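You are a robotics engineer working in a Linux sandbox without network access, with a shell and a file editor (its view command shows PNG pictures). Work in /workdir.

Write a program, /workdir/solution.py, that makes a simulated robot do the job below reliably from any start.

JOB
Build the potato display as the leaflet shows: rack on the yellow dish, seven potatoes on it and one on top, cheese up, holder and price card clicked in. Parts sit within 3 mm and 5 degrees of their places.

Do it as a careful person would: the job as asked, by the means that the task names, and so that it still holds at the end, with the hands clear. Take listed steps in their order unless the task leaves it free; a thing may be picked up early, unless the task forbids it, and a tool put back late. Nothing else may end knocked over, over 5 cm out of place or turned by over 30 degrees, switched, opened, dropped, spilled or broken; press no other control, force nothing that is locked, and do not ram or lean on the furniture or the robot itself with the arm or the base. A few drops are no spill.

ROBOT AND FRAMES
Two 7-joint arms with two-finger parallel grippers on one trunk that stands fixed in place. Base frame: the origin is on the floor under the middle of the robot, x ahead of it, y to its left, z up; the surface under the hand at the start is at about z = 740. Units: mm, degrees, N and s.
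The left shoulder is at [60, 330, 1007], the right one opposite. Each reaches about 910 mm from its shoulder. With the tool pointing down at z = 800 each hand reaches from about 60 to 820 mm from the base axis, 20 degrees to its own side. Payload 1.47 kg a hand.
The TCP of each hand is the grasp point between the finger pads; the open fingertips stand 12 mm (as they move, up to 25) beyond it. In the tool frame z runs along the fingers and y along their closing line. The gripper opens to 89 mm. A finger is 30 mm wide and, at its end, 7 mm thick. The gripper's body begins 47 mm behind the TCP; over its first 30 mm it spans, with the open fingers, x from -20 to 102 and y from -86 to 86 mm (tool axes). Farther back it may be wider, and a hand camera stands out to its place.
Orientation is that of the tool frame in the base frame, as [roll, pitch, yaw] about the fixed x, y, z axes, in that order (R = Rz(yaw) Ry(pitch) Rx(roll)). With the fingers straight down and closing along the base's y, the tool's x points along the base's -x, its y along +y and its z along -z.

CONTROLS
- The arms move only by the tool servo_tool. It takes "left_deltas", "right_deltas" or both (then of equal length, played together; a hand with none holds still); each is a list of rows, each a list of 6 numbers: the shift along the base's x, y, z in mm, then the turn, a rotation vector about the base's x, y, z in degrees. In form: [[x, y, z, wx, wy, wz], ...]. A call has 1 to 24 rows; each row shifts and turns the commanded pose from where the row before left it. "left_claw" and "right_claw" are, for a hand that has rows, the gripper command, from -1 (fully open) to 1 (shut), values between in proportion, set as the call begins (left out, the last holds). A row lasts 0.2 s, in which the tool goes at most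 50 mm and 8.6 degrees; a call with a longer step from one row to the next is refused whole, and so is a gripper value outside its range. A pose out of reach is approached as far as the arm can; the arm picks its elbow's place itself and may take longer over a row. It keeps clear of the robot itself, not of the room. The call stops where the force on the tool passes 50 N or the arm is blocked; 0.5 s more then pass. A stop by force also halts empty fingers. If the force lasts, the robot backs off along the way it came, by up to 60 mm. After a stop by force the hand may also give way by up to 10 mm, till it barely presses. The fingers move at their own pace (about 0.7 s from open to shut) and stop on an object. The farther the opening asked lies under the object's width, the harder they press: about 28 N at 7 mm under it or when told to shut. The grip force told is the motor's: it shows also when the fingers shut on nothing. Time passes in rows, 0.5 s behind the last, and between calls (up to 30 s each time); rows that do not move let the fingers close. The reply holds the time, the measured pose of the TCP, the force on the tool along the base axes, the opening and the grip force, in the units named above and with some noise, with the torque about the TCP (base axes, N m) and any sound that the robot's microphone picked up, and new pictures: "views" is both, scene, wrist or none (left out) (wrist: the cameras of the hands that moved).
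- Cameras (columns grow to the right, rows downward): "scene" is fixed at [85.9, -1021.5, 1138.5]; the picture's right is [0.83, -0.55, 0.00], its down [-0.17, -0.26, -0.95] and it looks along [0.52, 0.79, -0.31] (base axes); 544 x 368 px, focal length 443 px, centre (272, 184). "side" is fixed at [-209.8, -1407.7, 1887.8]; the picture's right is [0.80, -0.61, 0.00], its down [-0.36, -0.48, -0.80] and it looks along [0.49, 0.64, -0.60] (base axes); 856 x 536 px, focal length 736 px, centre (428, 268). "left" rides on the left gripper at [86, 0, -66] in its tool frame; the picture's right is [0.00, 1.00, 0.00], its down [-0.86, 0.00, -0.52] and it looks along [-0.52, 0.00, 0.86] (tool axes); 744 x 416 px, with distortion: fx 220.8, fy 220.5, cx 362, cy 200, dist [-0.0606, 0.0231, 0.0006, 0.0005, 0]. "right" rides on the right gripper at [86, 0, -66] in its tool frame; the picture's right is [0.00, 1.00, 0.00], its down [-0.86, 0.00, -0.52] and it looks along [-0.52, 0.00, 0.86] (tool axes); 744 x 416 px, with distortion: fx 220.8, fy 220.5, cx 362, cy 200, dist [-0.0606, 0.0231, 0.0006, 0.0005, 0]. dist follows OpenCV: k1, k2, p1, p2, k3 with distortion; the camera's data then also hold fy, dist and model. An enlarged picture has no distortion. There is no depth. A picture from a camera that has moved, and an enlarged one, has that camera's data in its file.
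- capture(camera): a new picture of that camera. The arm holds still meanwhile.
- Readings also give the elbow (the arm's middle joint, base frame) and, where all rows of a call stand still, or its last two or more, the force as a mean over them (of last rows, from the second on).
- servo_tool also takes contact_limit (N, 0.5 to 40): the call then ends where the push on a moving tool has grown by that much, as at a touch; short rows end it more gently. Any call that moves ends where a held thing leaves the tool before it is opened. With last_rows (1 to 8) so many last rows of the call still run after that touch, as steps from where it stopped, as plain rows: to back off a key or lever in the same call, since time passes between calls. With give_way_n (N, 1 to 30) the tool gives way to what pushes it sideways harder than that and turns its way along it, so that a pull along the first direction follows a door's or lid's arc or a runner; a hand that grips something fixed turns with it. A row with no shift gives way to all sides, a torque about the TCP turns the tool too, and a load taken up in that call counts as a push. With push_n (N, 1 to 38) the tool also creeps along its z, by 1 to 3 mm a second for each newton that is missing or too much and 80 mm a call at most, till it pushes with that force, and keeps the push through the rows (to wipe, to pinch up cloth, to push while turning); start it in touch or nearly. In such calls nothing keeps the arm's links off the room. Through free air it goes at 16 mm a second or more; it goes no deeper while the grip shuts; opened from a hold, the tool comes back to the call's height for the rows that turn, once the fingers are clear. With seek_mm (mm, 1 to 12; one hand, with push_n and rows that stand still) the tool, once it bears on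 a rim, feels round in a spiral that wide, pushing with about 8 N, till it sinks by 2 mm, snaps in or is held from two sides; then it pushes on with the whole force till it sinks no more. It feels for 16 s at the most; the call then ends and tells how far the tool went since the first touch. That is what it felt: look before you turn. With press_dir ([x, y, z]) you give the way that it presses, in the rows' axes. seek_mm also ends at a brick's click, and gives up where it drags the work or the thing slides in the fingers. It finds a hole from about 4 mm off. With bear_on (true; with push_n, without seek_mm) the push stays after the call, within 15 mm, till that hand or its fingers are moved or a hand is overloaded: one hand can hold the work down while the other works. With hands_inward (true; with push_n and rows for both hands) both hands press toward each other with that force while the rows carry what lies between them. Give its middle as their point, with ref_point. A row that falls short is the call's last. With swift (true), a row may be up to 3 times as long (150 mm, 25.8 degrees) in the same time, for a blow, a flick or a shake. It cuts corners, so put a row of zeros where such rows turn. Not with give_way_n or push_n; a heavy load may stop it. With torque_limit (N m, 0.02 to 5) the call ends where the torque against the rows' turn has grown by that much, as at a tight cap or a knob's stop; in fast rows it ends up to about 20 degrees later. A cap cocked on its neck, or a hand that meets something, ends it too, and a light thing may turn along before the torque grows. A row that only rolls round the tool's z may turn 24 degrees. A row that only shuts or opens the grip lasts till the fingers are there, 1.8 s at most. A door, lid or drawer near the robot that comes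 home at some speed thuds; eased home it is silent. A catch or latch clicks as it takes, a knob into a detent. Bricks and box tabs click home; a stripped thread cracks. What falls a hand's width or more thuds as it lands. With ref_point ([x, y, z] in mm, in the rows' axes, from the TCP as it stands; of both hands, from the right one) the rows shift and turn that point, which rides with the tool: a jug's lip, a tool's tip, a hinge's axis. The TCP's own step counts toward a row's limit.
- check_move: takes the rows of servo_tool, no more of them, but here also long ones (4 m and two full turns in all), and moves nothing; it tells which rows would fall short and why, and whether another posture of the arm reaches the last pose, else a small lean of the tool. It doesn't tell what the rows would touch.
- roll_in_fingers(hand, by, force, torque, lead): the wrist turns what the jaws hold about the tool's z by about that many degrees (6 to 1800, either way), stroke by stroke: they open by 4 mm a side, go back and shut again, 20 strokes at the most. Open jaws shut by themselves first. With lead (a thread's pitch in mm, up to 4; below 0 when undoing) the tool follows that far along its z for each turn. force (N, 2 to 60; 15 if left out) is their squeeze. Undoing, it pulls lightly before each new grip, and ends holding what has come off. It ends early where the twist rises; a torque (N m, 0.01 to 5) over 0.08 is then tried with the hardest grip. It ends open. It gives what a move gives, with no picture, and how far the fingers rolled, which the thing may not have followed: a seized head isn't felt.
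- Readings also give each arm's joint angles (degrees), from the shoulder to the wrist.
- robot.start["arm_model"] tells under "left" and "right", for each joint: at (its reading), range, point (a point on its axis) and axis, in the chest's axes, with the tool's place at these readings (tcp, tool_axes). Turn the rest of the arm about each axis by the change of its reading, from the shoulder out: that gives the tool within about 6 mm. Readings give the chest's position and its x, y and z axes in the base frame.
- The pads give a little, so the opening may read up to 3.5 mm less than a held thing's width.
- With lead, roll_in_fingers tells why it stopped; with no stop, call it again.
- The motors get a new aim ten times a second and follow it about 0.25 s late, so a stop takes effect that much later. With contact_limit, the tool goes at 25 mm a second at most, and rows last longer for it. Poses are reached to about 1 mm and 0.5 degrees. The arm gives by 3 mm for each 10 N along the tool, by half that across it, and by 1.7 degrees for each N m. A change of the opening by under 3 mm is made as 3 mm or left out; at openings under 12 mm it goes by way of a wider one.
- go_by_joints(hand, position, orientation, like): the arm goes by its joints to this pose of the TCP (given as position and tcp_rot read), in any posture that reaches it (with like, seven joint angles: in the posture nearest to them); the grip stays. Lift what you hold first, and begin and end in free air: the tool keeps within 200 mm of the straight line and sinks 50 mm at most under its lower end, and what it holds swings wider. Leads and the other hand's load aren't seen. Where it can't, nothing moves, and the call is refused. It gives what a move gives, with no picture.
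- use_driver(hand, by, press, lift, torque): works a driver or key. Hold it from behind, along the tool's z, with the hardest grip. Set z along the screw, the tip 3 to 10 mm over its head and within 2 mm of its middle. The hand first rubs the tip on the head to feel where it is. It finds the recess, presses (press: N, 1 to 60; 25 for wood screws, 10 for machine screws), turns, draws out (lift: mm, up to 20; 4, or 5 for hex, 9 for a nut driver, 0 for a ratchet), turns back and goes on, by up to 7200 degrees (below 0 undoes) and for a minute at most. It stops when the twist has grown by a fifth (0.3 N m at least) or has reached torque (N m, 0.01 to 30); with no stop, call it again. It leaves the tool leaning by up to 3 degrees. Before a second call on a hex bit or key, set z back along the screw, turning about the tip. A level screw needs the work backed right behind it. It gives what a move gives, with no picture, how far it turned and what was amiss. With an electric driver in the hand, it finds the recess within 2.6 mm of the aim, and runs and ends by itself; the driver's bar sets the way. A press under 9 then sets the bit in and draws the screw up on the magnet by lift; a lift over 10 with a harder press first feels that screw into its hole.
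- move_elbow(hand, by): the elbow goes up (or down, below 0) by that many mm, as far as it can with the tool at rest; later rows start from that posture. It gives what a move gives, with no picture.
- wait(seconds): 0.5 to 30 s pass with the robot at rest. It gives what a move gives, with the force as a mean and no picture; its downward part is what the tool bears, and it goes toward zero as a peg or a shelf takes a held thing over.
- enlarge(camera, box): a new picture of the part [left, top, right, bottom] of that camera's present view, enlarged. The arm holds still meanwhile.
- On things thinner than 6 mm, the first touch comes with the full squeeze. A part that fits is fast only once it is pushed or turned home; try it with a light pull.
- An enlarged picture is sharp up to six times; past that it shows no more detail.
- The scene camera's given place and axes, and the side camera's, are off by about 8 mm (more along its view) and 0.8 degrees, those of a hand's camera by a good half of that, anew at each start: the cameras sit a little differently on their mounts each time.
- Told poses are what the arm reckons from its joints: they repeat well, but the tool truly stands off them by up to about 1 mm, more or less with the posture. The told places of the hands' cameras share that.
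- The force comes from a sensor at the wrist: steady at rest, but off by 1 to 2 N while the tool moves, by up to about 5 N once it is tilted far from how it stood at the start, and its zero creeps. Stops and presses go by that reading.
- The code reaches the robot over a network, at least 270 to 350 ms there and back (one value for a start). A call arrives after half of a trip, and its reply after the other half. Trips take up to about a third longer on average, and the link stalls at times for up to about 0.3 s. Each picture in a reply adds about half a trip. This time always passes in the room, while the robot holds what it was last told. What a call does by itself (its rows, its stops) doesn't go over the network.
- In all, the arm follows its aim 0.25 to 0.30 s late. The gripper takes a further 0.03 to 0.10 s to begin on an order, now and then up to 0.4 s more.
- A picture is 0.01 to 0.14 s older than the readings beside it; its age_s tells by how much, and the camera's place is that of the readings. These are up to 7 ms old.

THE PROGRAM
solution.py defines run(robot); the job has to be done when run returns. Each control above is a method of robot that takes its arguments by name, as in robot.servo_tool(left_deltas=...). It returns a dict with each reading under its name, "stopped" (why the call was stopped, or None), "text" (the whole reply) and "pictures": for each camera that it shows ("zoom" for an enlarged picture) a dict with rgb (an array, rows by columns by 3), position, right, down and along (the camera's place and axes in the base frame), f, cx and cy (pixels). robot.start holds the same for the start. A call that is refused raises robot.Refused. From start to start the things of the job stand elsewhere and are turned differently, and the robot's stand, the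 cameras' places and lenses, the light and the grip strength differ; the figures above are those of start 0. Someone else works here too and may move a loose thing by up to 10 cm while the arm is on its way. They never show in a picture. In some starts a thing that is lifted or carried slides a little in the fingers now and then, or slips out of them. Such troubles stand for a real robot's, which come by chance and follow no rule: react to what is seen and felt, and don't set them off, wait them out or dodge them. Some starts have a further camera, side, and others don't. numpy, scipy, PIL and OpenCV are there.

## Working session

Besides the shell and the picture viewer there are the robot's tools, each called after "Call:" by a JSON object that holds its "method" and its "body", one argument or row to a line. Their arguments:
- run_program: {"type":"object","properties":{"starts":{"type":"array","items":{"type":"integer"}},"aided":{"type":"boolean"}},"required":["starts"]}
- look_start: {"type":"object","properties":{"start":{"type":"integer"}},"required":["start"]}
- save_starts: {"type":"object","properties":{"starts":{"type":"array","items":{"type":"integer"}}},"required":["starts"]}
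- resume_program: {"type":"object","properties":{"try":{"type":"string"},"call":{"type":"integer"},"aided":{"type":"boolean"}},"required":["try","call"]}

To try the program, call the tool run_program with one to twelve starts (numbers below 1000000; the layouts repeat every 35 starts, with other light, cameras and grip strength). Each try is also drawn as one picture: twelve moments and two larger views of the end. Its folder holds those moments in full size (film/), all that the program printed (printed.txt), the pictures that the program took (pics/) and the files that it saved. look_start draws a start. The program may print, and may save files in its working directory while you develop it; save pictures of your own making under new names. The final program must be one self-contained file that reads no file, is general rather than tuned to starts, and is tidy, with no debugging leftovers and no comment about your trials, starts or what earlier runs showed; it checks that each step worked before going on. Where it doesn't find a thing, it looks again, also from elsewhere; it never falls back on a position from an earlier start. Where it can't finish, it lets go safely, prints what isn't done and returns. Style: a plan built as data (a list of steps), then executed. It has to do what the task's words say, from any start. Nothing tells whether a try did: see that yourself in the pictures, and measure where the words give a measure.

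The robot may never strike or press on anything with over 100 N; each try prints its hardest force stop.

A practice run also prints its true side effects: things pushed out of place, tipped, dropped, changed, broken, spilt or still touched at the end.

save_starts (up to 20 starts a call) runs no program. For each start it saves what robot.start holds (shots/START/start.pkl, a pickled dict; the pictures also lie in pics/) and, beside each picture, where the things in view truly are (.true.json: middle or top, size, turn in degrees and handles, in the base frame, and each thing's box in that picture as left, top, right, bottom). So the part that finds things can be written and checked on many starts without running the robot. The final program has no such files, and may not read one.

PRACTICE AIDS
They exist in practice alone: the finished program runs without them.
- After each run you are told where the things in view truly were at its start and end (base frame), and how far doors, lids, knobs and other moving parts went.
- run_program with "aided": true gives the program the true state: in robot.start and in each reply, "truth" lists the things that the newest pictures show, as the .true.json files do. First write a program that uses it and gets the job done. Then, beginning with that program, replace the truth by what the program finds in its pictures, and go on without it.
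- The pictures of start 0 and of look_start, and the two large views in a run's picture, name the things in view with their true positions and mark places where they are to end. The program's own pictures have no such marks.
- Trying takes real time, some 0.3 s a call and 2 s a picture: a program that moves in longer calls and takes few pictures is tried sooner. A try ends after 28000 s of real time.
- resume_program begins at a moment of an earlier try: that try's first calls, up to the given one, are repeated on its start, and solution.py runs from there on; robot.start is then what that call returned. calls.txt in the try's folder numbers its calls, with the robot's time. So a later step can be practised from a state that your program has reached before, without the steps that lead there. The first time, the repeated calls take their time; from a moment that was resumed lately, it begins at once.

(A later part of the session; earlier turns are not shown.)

Call:
{"method": "run_program", "body": {
  "starts": [55,56,57,58,59,61,62,63,64,94],
  "aided": true
}}

```text
start 55: the program ran to its end; ended at 288 s after 188 calls; force stops 0; side effects: none; picture: runs/053_start55/film.png
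truly, at the start (base frame, mm): square yellow dish middle [615.0, -128.0, 776.0], turned -92.0 degrees; potato rack middle [579.0, -424.0, 765.0], turned 5.0 degrees; cheese potato middle [508.0, 99.0, 764.0], turned -174.0 degrees; cheese potato middle [503.0, 184.0, 764.0], turned 179.0 degrees; cheese potato middle [496.0, 267.0, 764.0], turned 4.0 degrees; cheese potato middle [606.0, 104.0, 764.0], turned -177.0 degrees; cheese potato middle [599.0, 187.0, 764.0], turned -1.0 degrees; cheese potato middle [596.0, 276.0, 764.0], turned -172.0 degrees; cheese potato middle [702.0, 107.0, 764.0], turned 7.0 degrees; cheese potato middle [699.0, 196.0, 764.0], turned -179.0 degrees; card holder middle [900.0, -260.0, 811.0], turned -112.0 degrees; cheese potato price card middle [857.0, -366.0, 781.0], turned -112.0 degrees; dark baking tray middle [600.0, 189.0, 746.0], turned -87.0 degrees
truly, at the end (base frame, mm): square yellow dish middle [615.0, -128.0, 776.0], turned -92.0 degrees; potato rack middle [579.0, -424.0, 765.0], turned 5.0 degrees; cheese potato middle [532.0, 118.0, 764.0], turned -174.0 degrees; cheese potato middle [503.0, 184.0, 764.0], turned 179.0 degrees; cheese potato middle [496.0, 267.0, 764.0], turned 4.0 degrees; cheese potato middle [606.0, 104.0, 764.0], turned -177.0 degrees; cheese potato middle [599.0, 187.0, 764.0], turned -1.0 degrees; cheese potato middle [596.0, 276.0, 764.0], turned -172.0 degrees; cheese potato middle [702.0, 107.0, 764.0], turned 7.0 degrees; cheese potato middle [699.0, 196.0, 764.0], turned -179.0 degrees; card holder middle [900.0, -260.0, 811.0], turned -112.0 degrees; cheese potato price card middle [857.0, -366.0, 781.0], turned -112.0 degrees; uncapped kale pouch middle [557.0, 450.0, 806.0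], turned -87.0 degrees; uncapped carrot pouch middle [557.0, 570.0, 806.0], turned -93.0 degrees; uncapped kale pouch middle [627.0, 450.0, 806.0], turned -92.0 degrees; uncapped carrot pouch middle [627.0, 570.0, 806.0], turned -88.0 degrees
right camera calibrated: the potato was not seen from enough sides
right camera calibrated: the potato was not seen from enough sides
right camera calibrated: the potato was not seen from enough sides
right camera calibrated: the potato was not seen from enough sides
right camera calibrated: the potato was not seen from enough sides
right camera calibrated: the potato was not seen from enough sides
Not done: right camera calibrated; dish within reach; rack on the dish; block within reach; back right potato on the rack; back left potato on the rack; right potato on the rack; middle potato on the rack; left potato on the rack; front right potato on the rack; front left potato on the rack; back right potato still in place; back left potato still in place; right potato still in place; middle potato still in place; left potato still in place; front right potato still in place; potato on top; block still within reach; holder clicked in; price card clicked in

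start 56: the program ran to its end; ended at 1042 s after 705 calls; force stops 0; side effects: none; picture: runs/053_start56/film.png
truly, at the start (base frame, mm): square yellow dish middle [617.0, -270.0, 776.0], turned -90.0 degrees; potato rack middle [481.0, -569.0, 765.0], turned 16.0 degrees; cheese potato middle [468.0, -59.0, 764.0], turned -172.0 degrees; cheese potato middle [461.0, 27.0, 764.0], turned -179.0 degrees; cheese potato middle [451.0, 109.0, 764.0], turned 6.0 degrees; cheese potato middle [566.0, -50.0, 764.0], turned -175.0 degrees; cheese potato middle [556.0, 32.0, 764.0], turned 1.0 degrees; cheese potato middle [551.0, 121.0, 764.0], turned -170.0 degrees; cheese potato middle [662.0, -45.0, 764.0], turned 9.0 degrees; cheese potato middle [656.0, 44.0, 764.0], turned -177.0 degrees; card holder middle [838.0, -422.0, 811.0], turned -61.0 degrees; cheese potato price card middle [895.0, -522.0, 781.0], turned -61.0 degrees; dark baking tray middle [557.0, 34.0, 746.0], turned -85.0 degrees; uncapped kale pouch middle [557.0, 300.0, 806.0], turned -87.0 degrees; uncapped kale pouch middle [627.0, 300.0, 806.0], turned -92.0 degrees
truly, at the end (base frame, mm): square yellow dish middle [617.0, -270.0, 776.0], turned -90.0 degrees; potato rack middle [618.0, -270.0, 820.0], turned -90.0 degrees; cheese potato middle [686.0, -318.0, 835.0], turned -90.0 degrees; cheese potato middle [686.0, -221.0, 835.0], turned -90.0 degrees; cheese potato middle [616.0, -270.0, 835.0], turned -90.0 degrees; cheese potato middle [617.0, -346.0, 835.0], turned -90.0 degrees; cheese potato middle [617.0, -193.0, 835.0], turned -90.0 degrees; cheese potato middle [546.0, -221.0, 835.0], turned -90.0 degrees; cheese potato middle [547.0, -318.0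, 835.0], turned -90.0 degrees; cheese potato middle [616.0, -270.0, 874.0], turned -90.0 degrees; card holder middle [726.0, -270.0, 881.0], turned -89.0 degrees; cheese potato price card middle [727.0, -270.0, 969.0], turned -89.0 degrees; uncapped carrot pouch middle [557.0, 420.0, 806.0], turned -93.0 degrees; uncapped kale pouch middle [557.0, 300.0, 806.0], turned -87.0 degrees; uncapped carrot pouch middle [627.0, 420.0, 806.0], turned -88.0 degrees; uncapped kale pouch middle [627.0, 300.0, 806.0], turned -92.0 degrees
truly, parts that move: pizza box inner wall turns from 90 (shut) to 0 (open) degrees: 0 at the start, 0 to 0 on the way, 0 at the end; pizza box left front ear turns from 90 (shut) to 0 (open) degrees: -0 at the start, -0 to -0 on the way, -0 at the end; pizza box wall top turns from 90 (shut) to 0 (open) degrees: -0 at the start, -0 to -0 on the way, -0 at the end
The potato display is built.

start 57: the program ran to its end; ended at 1172 s after 777 calls; force stops 0; side effects: none; picture: runs/053_start57/film.png
truly, at the start (base frame, mm): square yellow dish middle [615.0, -180.0, 776.0], turned 6.0 degrees; potato rack middle [583.0, -516.0, 765.0], turned -109.0 degrees; cheese potato middle [524.0, 65.0, 764.0], turned -173.0 degrees; cheese potato middle [518.0, 150.0, 764.0], turned 180.0 degrees; cheese potato middle [511.0, 233.0, 764.0], turned 5.0 degrees; cheese potato middle [622.0, 71.0, 764.0], turned -176.0 degrees; cheese potato middle [614.0, 154.0, 764.0], turned 0.0 degrees; cheese potato middle [610.0, 243.0, 764.0], turned -171.0 degrees; cheese potato middle [718.0, 75.0, 764.0], turned 8.0 degrees; cheese potato middle [714.0, 164.0, 764.0], turned -178.0 degrees; card holder middle [812.0, -412.0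, 811.0], turned -103.0 degrees; cheese potato price card middle [787.0, -525.0, 781.0], turned -103.0 degrees; uncapped kale pouch middle [557.0, 400.0, 806.0], turned -87.0 degrees; uncapped kale pouch middle [627.0, 400.0, 806.0], turned -92.0 degrees; dark baking tray middle [615.0, 155.0, 746.0], turned -86.0 degrees; uncapped carrot pouch middle [557.0, 520.0, 806.0], turned -93.0 degrees
truly, at the end (base frame, mm): square yellow dish middle [615.0, -180.0, 776.0], turned 6.0 degrees; potato rack middle [615.0, -179.0, 820.0], turned -84.0 degrees; cheese potato middle [689.0, -218.0, 835.0], turned -84.0 degrees; cheese potato middle [679.0, -123.0, 835.0], turned -84.0 degrees; cheese potato middle [614.0, -179.0, 835.0], turned -84.0 degrees; cheese potato middle [623.0, -254.0, 835.0], turned -84.0 degrees; cheese potato middle [605.0, -102.0, 835.0], turned -84.0 degrees; cheese potato middle [539.0, -138.0, 835.0], turned -84.0 degrees; cheese potato middle [549.0, -235.0, 835.0], turned -84.0 degrees; cheese potato middle [614.0, -179.0, 874.0], turned -84.0 degrees; card holder middle [723.0, -167.0, 881.0], turned -83.0 degrees; cheese potato price card middle [723.0, -166.0, 969.0], turned -83.0 degrees; uncapped kale pouch middle [557.0, 400.0, 806.0], turned -87.0 degrees; uncapped carrot pouch middle [557.0, 520.0, 806.0], turned -93.0 degrees; uncapped kale pouch middle [627.0, 400.0, 806.0], turned -92.0 degrees; uncapped carrot pouch middle [627.0, 520.0, 806.0], turned -88.0 degrees
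truly, parts that move: pizza box inner wall turns from 90 (shut) to 0 (open) degrees: 0 at the start, 0 to 0 on the way, 0 at the end; pizza box wall top turns from 90 (shut) to 0 (open) degrees: -0 at the start, -0 to -0 on the way, -0 at the end; pizza box left front ear turns from 90 (shut) to 0 (open) degrees: -0 at the start, -0 to -0 on the way, -0 at the end; pizza box front wall turns from 90 (shut) to 0 (open) degrees: -0 at the start, -0 to -0 on the way, -0 at the end
The potato display is built.

start 58: the program ran to its end; ended at 1394 s after 915 calls; force stops 0; side effects: none; picture: runs/053_start58/film.png
truly, at the start (base frame, mm): square yellow dish middle [481.0, -173.0, 776.0], turned -91.0 degrees; potato rack middle [681.0, -500.0, 765.0], turned -2.0 degrees; cheese potato middle [488.0, 118.0, 764.0], turned 177.0 degrees; cheese potato middle [496.0, 203.0, 764.0], turned 170.0 degrees; cheese potato middle [502.0, 286.0, 764.0], turned -5.0 degrees; cheese potato middle [585.0, 108.0, 764.0], turned 174.0 degrees; cheese potato middle [591.0, 191.0, 764.0], turned -10.0 degrees; cheese potato middle [602.0, 280.0, 764.0], turned 179.0 degrees; cheese potato middle [680.0, 96.0, 764.0], turned -2.0 degrees; cheese potato middle [691.0, 184.0, 764.0], turned 172.0 degrees; card holder middle [874.0, -282.0, 811.0], turned -96.0 degrees; cheese potato price card middle [863.0, -397.0, 781.0], turned -96.0 degrees; dark baking tray middle [592.0, 192.0, 746.0], turned -96.0 degrees; uncapped kale pouch middle [607.0, 450.0, 806.0], turned -87.0 degrees
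truly, at the end (base frame, mm): square yellow dish middle [477.0, -173.0, 776.0], turned -92.0 degrees; potato rack middle [478.0, -173.0, 820.0], turned -92.0 degrees; cheese potato middle [546.0, -222.0, 835.0], turned -92.0 degrees; cheese potato middle [475.0, -249.0, 835.0], turned -92.0 degrees; cheese potato middle [480.0, -94.0, 835.0], turned -92.0 degrees; cheese potato middle [548.0, -125.0, 835.0], turned -92.0 degrees; cheese potato middle [477.0, -172.0, 874.0], turned -92.0 degrees; cheese potato middle [405.0, -217.0, 835.0], turned -92.0 degrees; cheese potato middle [477.0, -172.0, 835.0], turned -92.0 degrees; cheese potato middle [409.0, -121.0, 835.0], turned -92.0 degrees; card holder middle [586.0, -176.0, 881.0], turned -92.0 degrees; cheese potato price card middle [587.0, -176.0, 969.0], turned -92.0 degrees; uncapped kale pouch middle [607.0, 450.0, 806.0], turned -87.0 degrees; uncapped carrot pouch middle [607.0, 570.0, 806.0], turned -93.0 degrees; uncapped kale pouch middle [677.0, 450.0, 806.0], turned -92.0 degrees; uncapped carrot pouch middle [677.0, 570.0, 806.0], turned -88.0 degrees
truly, parts that move: pizza box inner wall turns from 90 (shut) to 0 (open) degrees: 0 at the start, 0 to 0 on the way, 0 at the end; pizza box left front ear turns from 90 (shut) to 0 (open) degrees: -0 at the start, -0 to -0 on the way, -0 at the end; pizza box wall top turns from 90 (shut) to 0 (open) degrees: -0 at the start, -0 to -0 on the way, -0 at the end; pizza box front wall turns from 90 (shut) to 0 (open) degrees: -0 at the start, -0 to -0 on the way, -0 at the end
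middle potato on the rack: the potato is not where it was
middle potato on the rack: the right hand was stopped
The potato display is built.

start 59: the program ran to its end; ended at 1419 s after 965 calls; force stops 0; side effects: none; picture: runs/053_start59/film.png
truly, at the start (base frame, mm): square yellow dish middle [522.0, -178.0, 776.0], turned 93.0 degrees; potato rack middle [651.0, -485.0, 765.0], turned -15.0 degrees; cheese potato middle [533.0, 114.0, 764.0], turned 177.0 degrees; cheese potato middle [543.0, 199.0, 764.0], turned 170.0 degrees; cheese potato middle [549.0, 282.0, 764.0], turned -5.0 degrees; cheese potato middle [631.0, 103.0, 764.0], turned 174.0 degrees; cheese potato middle [637.0, 186.0, 764.0], turned -10.0 degrees; cheese potato middle [649.0, 274.0, 764.0], turned 179.0 degrees; cheese potato middle [726.0, 90.0, 764.0], turned -2.0 degrees; cheese potato middle [737.0, 178.0, 764.0], turned 172.0 degrees; card holder middle [931.0, -235.0, 811.0], turned -121.0 degrees; cheese potato price card middle [873.0, -334.0, 781.0], turned -121.0 degrees; dark baking tray middle [639.0, 187.0, 746.0], turned -96.0 degrees; uncapped kale pouch middle [607.0, 450.0, 806.0], turned -87.0 degrees; uncapped kale pouch middle [677.0, 450.0, 806.0], turned -92.0 degrees
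truly, at the end (base frame, mm): square yellow dish middle [522.0, -178.0, 776.0], turned 93.0 degrees; potato rack middle [521.0, -178.0, 820.0], turned -87.0 degrees; cheese potato middle [592.0, -221.0, 835.0], turned -87.0 degrees; cheese potato middle [587.0, -124.0, 835.0], turned -87.0 degrees; cheese potato middle [519.0, -177.0, 874.0], turned -87.0 degrees; cheese potato middle [524.0, -254.0, 835.0], turned -87.0 degrees; cheese potato middle [520.0, -177.0, 835.0], turned -87.0 degrees; cheese potato middle [453.0, -228.0, 835.0], turned -87.0 degrees; cheese potato middle [516.0, -100.0, 835.0], turned -87.0 degrees; cheese potato middle [448.0, -132.0, 835.0], turned -87.0 degrees; card holder middle [630.0, -173.0, 881.0], turned -87.0 degrees; cheese potato price card middle [630.0, -174.0, 969.0], turned -87.0 degrees; uncapped kale pouch middle [607.0, 450.0, 806.0], turned -87.0 degrees; uncapped carrot pouch middle [607.0, 570.0, 806.0], turned -93.0 degrees; uncapped kale pouch middle [677.0, 450.0, 806.0], turned -92.0 degrees; uncapped carrot pouch middle [677.0, 570.0, 806.0], turned -88.0 degrees
truly, parts that move: pizza box inner wall turns from 90 (shut) to 0 (open) degrees: 0 at the start, 0 to 0 on the way, 0 at the end; pizza box wall top turns from 90 (shut) to 0 (open) degrees: -0 at the start, -0 to -0 on the way, -0 at the end; pizza box left front ear turns from 90 (shut) to 0 (open) degrees: -0 at the start, -0 to -0 on the way, -0 at the end; pizza box front wall turns from 90 (shut) to 0 (open) degrees: -0 at the start, -0 to -0 on the way, -0 at the end
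right potato on the rack: the potato is not where it was
left potato on the rack: the right hand was stopped
Not done: block back in its place

start 61: the program ran to its end; ended at 1216 s after 802 calls; force stops 0; side effects: none; picture: runs/053_start61/film.png
truly, at the start (base frame, mm): square yellow dish middle [656.0, -67.0, 776.0], turned -80.0 degrees; potato rack middle [598.0, -411.0, 765.0], turned -26.0 degrees; cheese potato middle [488.0, 178.0, 764.0], turned -179.0 degrees; cheese potato middle [491.0, 263.0, 764.0], turned 174.0 degrees; cheese potato middle [492.0, 346.0, 764.0], turned -1.0 degrees; cheese potato middle [586.0, 174.0, 764.0], turned 178.0 degrees; cheese potato middle [587.0, 257.0, 764.0], turned -6.0 degrees; cheese potato middle [592.0, 346.0, 764.0], turned -177.0 degrees; cheese potato middle [682.0, 167.0, 764.0], turned 2.0 degrees; cheese potato middle [687.0, 256.0, 764.0], turned 176.0 degrees; card holder middle [879.0, -319.0, 811.0], turned -63.0 degrees; cheese potato price card middle [932.0, -421.0, 781.0], turned -63.0 degrees; uncapped kale pouch middle [607.0, 500.0, 806.0], turned -87.0 degrees; dark baking tray middle [588.0, 258.0, 746.0], turned -92.0 degrees; uncapped kale pouch middle [677.0, 500.0, 806.0], turned -92.0 degrees; uncapped carrot pouch middle [607.0, 620.0, 806.0], turned -93.0 degrees
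truly, at the end (base frame, mm): square yellow dish middle [654.0, -68.0, 776.0], turned -80.0 degrees; potato rack middle [654.0, -69.0, 820.0], turned -80.0 degrees; cheese potato middle [729.0, -104.0, 835.0], turned -80.0 degrees; cheese potato middle [666.0, -143.0, 835.0], turned -80.0 degrees; cheese potato middle [591.0, -128.0, 835.0], turned -80.0 degrees; cheese potato middle [713.0, -8.0, 835.0], turned -81.0 degrees; cheese potato middle [652.0, -69.0, 835.0], turned -80.0 degrees; cheese potato middle [652.0, -67.0, 874.0], turned -80.0 degrees; cheese potato middle [639.0, 8.0, 835.0], turned -80.0 degrees; cheese potato middle [576.0, -33.0, 835.0], turned -80.0 degrees; card holder middle [760.0, -51.0, 881.0], turned -80.0 degrees; cheese potato price card middle [761.0, -51.0, 969.0], turned -80.0 degrees; uncapped kale pouch middle [607.0, 500.0, 806.0], turned -87.0 degrees; dark baking tray middle [588.0, 258.0, 746.0], turned -92.0 degrees; uncapped kale pouch middle [677.0, 500.0, 806.0], turned -92.0 degrees; uncapped carrot pouch middle [607.0, 620.0, 806.0], turned -93.0 degrees
truly, parts that move: pizza box inner wall turns from 90 (shut) to 0 (open) degrees: 0 at the start, 0 to 0 on the way, 0 at the end; pizza box wall top turns from 90 (shut) to 0 (open) degrees: -0 at the start, -0 to -0 on the way, -0 at the end; pizza box front wall turns from 90 (shut) to 0 (open) degrees: -0 at the start, -0 to -0 on the way, -0 at the end; pizza box left front ear turns from 90 (shut) to 0 (open) degrees: -0 at the start, -0 to -0 on the way, -0 at the end
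The potato display is built.

start 62: the program ran to its end; ended at 1139 s after 738 calls; force stops 0; side effects: none; picture: runs/053_start62/film.png
truly, at the start (base frame, mm): square yellow dish middle [593.0, -155.0, 776.0], turned -173.0 degrees; potato rack middle [618.0, -452.0, 765.0], turned -2.0 degrees; cheese potato middle [497.0, 94.0, 764.0], turned -176.0 degrees; cheese potato middle [496.0, 180.0, 764.0], turned 177.0 degrees; cheese potato middle [493.0, 262.0, 764.0], turned 2.0 degrees; cheese potato middle [596.0, 95.0, 764.0], turned -179.0 degrees; cheese potato middle [592.0, 178.0, 764.0], turned -3.0 degrees; cheese potato middle [593.0, 267.0, 764.0], turned -174.0 degrees; cheese potato middle [692.0, 94.0, 764.0], turned 5.0 degrees; cheese potato middle [692.0, 183.0, 764.0], turned 179.0 degrees; card holder middle [863.0, -281.0, 811.0], turned -64.0 degrees; cheese potato price card middle [915.0, -384.0, 781.0], turned -64.0 degrees; dark baking tray middle [593.0, 180.0, 746.0], turned -89.0 degrees; uncapped kale pouch middle [557.0, 450.0, 806.0], turned -87.0 degrees; uncapped kale pouch middle [627.0, 450.0, 806.0], turned -92.0 degrees
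truly, at the end (base frame, mm): square yellow dish middle [593.0, -155.0, 776.0], turned -173.0 degrees; potato rack middle [593.0, -154.0, 820.0], turned -82.0 degrees; cheese potato middle [667.0, -192.0, 835.0], turned -82.0 degrees; cheese potato middle [654.0, -96.0, 835.0], turned -83.0 degrees; cheese potato middle [592.0, -154.0, 835.0], turned -82.0 degrees; cheese potato middle [602.0, -230.0, 835.0], turned -83.0 degrees; cheese potato middle [582.0, -77.0, 835.0], turned -82.0 degrees; cheese potato middle [516.0, -116.0, 835.0], turned -83.0 degrees; cheese potato middle [529.0, -211.0, 835.0], turned -82.0 degrees; cheese potato middle [591.0, -154.0, 874.0], turned -82.0 degrees; card holder middle [700.0, -140.0, 881.0], turned -82.0 degrees; cheese potato price card middle [700.0, -140.0, 969.0], turned -82.0 degrees; uncapped kale pouch middle [557.0, 450.0, 806.0], turned -87.0 degrees; uncapped carrot pouch middle [557.0, 570.0, 806.0], turned -93.0 degrees; uncapped kale pouch middle [627.0, 450.0, 806.0], turned -92.0 degrees; uncapped carrot pouch middle [627.0, 570.0, 806.0], turned -88.0 degrees
truly, parts that move: pizza box inner wall turns from 90 (shut) to 0 (open) degrees: 0 at the start, 0 to 0 on the way, 0 at the end; pizza box wall top turns from 90 (shut) to 0 (open) degrees: -0 at the start, -0 to -0 on the way, -0 at the end; pizza box front wall turns from 90 (shut) to 0 (open) degrees: -0 at the start, -0 to -0 on the way, -0 at the end; pizza box left front ear turns from 90 (shut) to 0 (open) degrees: -0 at the start, -0 to -0 on the way, -0 at the end
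The potato display is built.

start 63: the program ran to its end; ended at 1203 s after 777 calls; force stops 0; side effects: none; picture: runs/053_start63/film.png
truly, at the start (base frame, mm): square yellow dish middle [590.0, -205.0, 776.0], turned -96.0 degrees; potato rack middle [559.0, -541.0, 765.0], turned 147.0 degrees; cheese potato middle [511.0, 65.0, 764.0], turned -180.0 degrees; cheese potato middle [515.0, 150.0, 764.0], turned 173.0 degrees; cheese potato middle [516.0, 233.0, 764.0], turned -2.0 degrees; cheese potato middle [609.0, 60.0, 764.0], turned 177.0 degrees; cheese potato middle [610.0, 143.0, 764.0], turned -7.0 degrees; cheese potato middle [616.0, 232.0, 764.0], turned -178.0 degrees; cheese potato middle [705.0, 53.0, 764.0], turned 1.0 degrees; cheese potato middle [710.0, 142.0, 764.0], turned 175.0 degrees; card holder middle [849.0, -325.0, 811.0], turned -66.0 degrees; cheese potato price card middle [896.0, -430.0, 781.0], turned -66.0 degrees; uncapped kale pouch middle [557.0, 400.0, 806.0], turned -87.0 degrees; dark baking tray middle [611.0, 145.0, 746.0], turned -93.0 degrees
truly, at the end (base frame, mm): square yellow dish middle [590.0, -205.0, 776.0], turned -96.0 degrees; potato rack middle [590.0, -204.0, 820.0], turned -97.0 degrees; cheese potato middle [653.0, -257.0, 835.0], turned -96.0 degrees; cheese potato middle [664.0, -163.0, 835.0], turned -97.0 degrees; cheese potato middle [588.0, -204.0, 835.0], turned -96.0 degrees; cheese potato middle [580.0, -279.0, 835.0], turned -97.0 degrees; cheese potato middle [597.0, -127.0, 835.0], turned -97.0 degrees; cheese potato middle [525.0, -147.0, 835.0], turned -97.0 degrees; cheese potato middle [514.0, -243.0, 835.0], turned -97.0 degrees; cheese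 potato middle [589.0, -203.0, 874.0], turned -97.0 degrees; card holder middle [698.0, -216.0, 881.0], turned -96.0 degrees; cheese potato price card middle [699.0, -215.0, 969.0], turned -96.0 degrees; uncapped kale pouch middle [557.0, 400.0, 806.0], turned -87.0 degrees; uncapped carrot pouch middle [557.0, 520.0, 806.0], turned -93.0 degrees; uncapped kale pouch middle [627.0, 400.0, 806.0], turned -92.0 degrees; uncapped carrot pouch middle [627.0, 520.0, 806.0], turned -88.0 degrees
truly, parts that move: pizza box inner wall turns from 90 (shut) to 0 (open) degrees: 0 at the start, 0 to 0 on the way, 0 at the end; pizza box wall top turns from 90 (shut) to 0 (open) degrees: -0 at the start, -0 to -0 on the way, -0 at the end; pizza box front wall turns from 90 (shut) to 0 (open) degrees: -0 at the start, -0 to -0 on the way, -0 at the end; pizza box left front ear turns from 90 (shut) to 0 (open) degrees: -0 at the start, -0 to -0 on the way, -0 at the end
The potato display is built.

start 64: the program ran to its end; ended at 1282 s after 879 calls; force stops 0; side effects: none; picture: runs/053_start64/film.png
truly, at the start (base frame, mm): square yellow dish middle [680.0, -113.0, 776.0], turned -89.0 degrees; potato rack middle [649.0, -442.0, 765.0], turned -135.0 degrees; cheese potato middle [510.0, 103.0, 764.0], turned -173.0 degrees; cheese potato middle [504.0, 189.0, 764.0], turned -180.0 degrees; cheese potato middle [495.0, 271.0, 764.0], turned 5.0 degrees; cheese potato middle [608.0, 110.0, 764.0], turned -176.0 degrees; cheese potato middle [599.0, 193.0, 764.0], turned 0.0 degrees; cheese potato middle [595.0, 282.0, 764.0], turned -171.0 degrees; cheese potato middle [704.0, 114.0, 764.0], turned 8.0 degrees; cheese potato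 middle [699.0, 203.0, 764.0], turned -178.0 degrees; card holder middle [878.0, -299.0, 811.0], turned -70.0 degrees; cheese potato price card middle [919.0, -407.0, 781.0], turned -70.0 degrees; dark baking tray middle [600.0, 195.0, 746.0], turned -86.0 degrees; uncapped kale pouch middle [607.0, 450.0, 806.0], turned -87.0 degrees
truly, at the end (base frame, mm): square yellow dish middle [678.0, -114.0, 776.0], turned -89.0 degrees; potato rack middle [677.0, -114.0, 820.0], turned -89.0 degrees; cheese potato middle [746.0, -161.0, 835.0], turned -89.0 degrees; cheese potato middle [745.0, -65.0, 835.0], turned -89.0 degrees; cheese potato middle [676.0, -114.0, 835.0], turned -89.0 degrees; cheese potato middle [677.0, -190.0, 835.0], turned -89.0 degrees; cheese potato middle [674.0, -37.0, 835.0], turned -89.0 degrees; cheese potato middle [605.0, -66.0, 835.0], turned -89.0 degrees; cheese potato middle [607.0, -163.0, 835.0], turned -89.0 degrees; cheese potato middle [676.0, -113.0, 874.0], turned -89.0 degrees; card holder middle [785.0, -113.0, 881.0], turned -89.0 degrees; cheese potato price card middle [785.0, -113.0, 969.0], turned -89.0 degrees; uncapped kale pouch middle [607.0, 450.0, 806.0], turned -87.0 degrees; uncapped carrot pouch middle [607.0, 570.0, 806.0], turned -93.0 degrees; uncapped kale pouch middle [677.0, 450.0, 806.0], turned -92.0 degrees; uncapped carrot pouch middle [677.0, 570.0, 806.0], turned -88.0 degrees
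truly, parts that move: pizza box inner wall turns from 90 (shut) to 0 (open) degrees: 0 at the start, 0 to 0 on the way, 0 at the end; pizza box wall top turns from 90 (shut) to 0 (open) degrees: -0 at the start, -0 to -0 on the way, -0 at the end; pizza box front wall turns from 90 (shut) to 0 (open) degrees: -0 at the start, -0 to -0 on the way, -0 at the end; pizza box left front ear turns from 90 (shut) to 0 (open) degrees: -0 at the start, -0 to -0 on the way, -0 at the end
left potato on the rack: the potato is not where it was
The potato display is built.

start 94: the program ran to its end; ended at 1161 s after 781 calls; force stops 0; side effects: none; picture: runs/053_start94/film.png
truly, at the start (base frame, mm): square yellow dish middle [522.0, -178.0, 776.0], turned 93.0 degrees; potato rack middle [651.0, -485.0, 765.0], turned -15.0 degrees; cheese potato middle [533.0, 114.0, 764.0], turned 177.0 degrees; cheese potato middle [543.0, 199.0, 764.0], turned 170.0 degrees; cheese potato middle [549.0, 282.0, 764.0], turned -5.0 degrees; cheese potato middle [631.0, 103.0, 764.0], turned 174.0 degrees; cheese potato middle [637.0, 186.0, 764.0], turned -10.0 degrees; cheese potato middle [649.0, 274.0, 764.0], turned 179.0 degrees; cheese potato middle [726.0, 90.0, 764.0], turned -2.0 degrees; cheese potato middle [737.0, 178.0, 764.0], turned 172.0 degrees; card holder middle [931.0, -235.0, 811.0], turned -121.0 degrees; cheese potato price card middle [873.0, -334.0, 781.0], turned -121.0 degrees; dark baking tray middle [639.0, 187.0, 746.0], turned -96.0 degrees; uncapped kale pouch middle [607.0, 450.0, 806.0], turned -87.0 degrees; uncapped kale pouch middle [677.0, 450.0, 806.0], turned -92.0 degrees; uncapped kale pouch middle [747.0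, 450.0, 806.0], turned -89.0 degrees
truly, at the end (base frame, mm): square yellow dish middle [522.0, -178.0, 776.0], turned 93.0 degrees; potato rack middle [521.0, -178.0, 820.0], turned -87.0 degrees; cheese potato middle [592.0, -222.0, 835.0], turned -87.0 degrees; cheese potato middle [586.0, -126.0, 835.0], turned -87.0 degrees; cheese potato middle [515.0, -101.0, 835.0], turned -87.0 degrees; cheese potato middle [524.0, -255.0, 835.0], turned -87.0 degrees; cheese potato middle [519.0, -178.0, 835.0], turned -86.0 degrees; cheese potato middle [447.0, -134.0, 835.0], turned -87.0 degrees; cheese potato middle [453.0, -230.0, 835.0], turned -86.0 degrees; cheese potato middle [520.0, -178.0, 874.0], turned -87.0 degrees; card holder middle [628.0, -173.0, 881.0], turned -86.0 degrees; cheese potato price card middle [628.0, -173.0, 969.0], turned -87.0 degrees; uncapped kale pouch middle [607.0, 450.0, 806.0], turned -87.0 degrees; uncapped carrot pouch middle [607.0, 570.0, 806.0], turned -93.0 degrees; uncapped kale pouch middle [677.0, 450.0, 806.0], turned -92.0 degrees; uncapped carrot pouch middle [677.0, 570.0, 806.0], turned -88.0 degrees
truly, parts that move: pizza box inner wall turns from 90 (shut) to 0 (open) degrees: 0 at the start, 0 to 0 on the way, 0 at the end; pizza box wall top turns from 90 (shut) to 0 (open) degrees: -0 at the start, -0 to -0 on the way, -0 at the end; pizza box left front ear turns from 90 (shut) to 0 (open) degrees: -0 at the start, -0 to -0 on the way, -0 at the end; pizza box front wall turns from 90 (shut) to 0 (open) degrees: -0 at the start, -0 to -0 on the way, -0 at the end
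The potato display is built.
```

```bash
cd /workdir; ls; ls dev; ls runs | tail -20; wc -l dev/p*.py
```

```text
dev
pics
runs
shots
solution.py
start0
align.py
base0.py
bundle.npz
bundle.py
dbg.py
e1.py
e2.py
e3.py
e4.py
e5.py
e6.py
e7.py
e8.py
ed.py
hist.py
kin.py
lay.py
leaf.py
leafH0.npy
leaf_rect.png
lib.py
mk.sh
model.npy
motion0.py
near.py
p0_head.py
p1_geom.py
p2_potato.py
p3_calib.py
p3_edges.py
p4_rack.py
p4_sign.py
p5_hand.py
p5_moves.py
p6_job.py
p7_plan.py
py
reach.py
rep.py
res.sh
specks.txt
spk.py
t2.py
t3.py
t4.py
t5.py
t6.py
t7.py
t8.py
t9.py
t_geo.py
t_plan.py
t_pot.py
t_rack.py
t_rack2.py
t_sign.py
util.py
050_start22
050_start23
050_start24
050_start25
050_start26
050_start27
050_start28
050_start29
051_start24
052_start24
053_start55
053_start56
053_start57
053_start58
053_start59
053_start61
053_start62
053_start63
053_start64
053_start94
    85 dev/p0_head.py
   114 dev/p1_geom.py
   120 dev/p2_potato.py
    12 dev/p3_calib.py
   154 dev/p3_edges.py
   123 dev/p4_rack.py
   191 dev/p4_sign.py
   254 dev/p5_hand.py
   128 dev/p5_moves.py
   888 dev/p6_job.py
    49 dev/p7_plan.py
  2118 total
```

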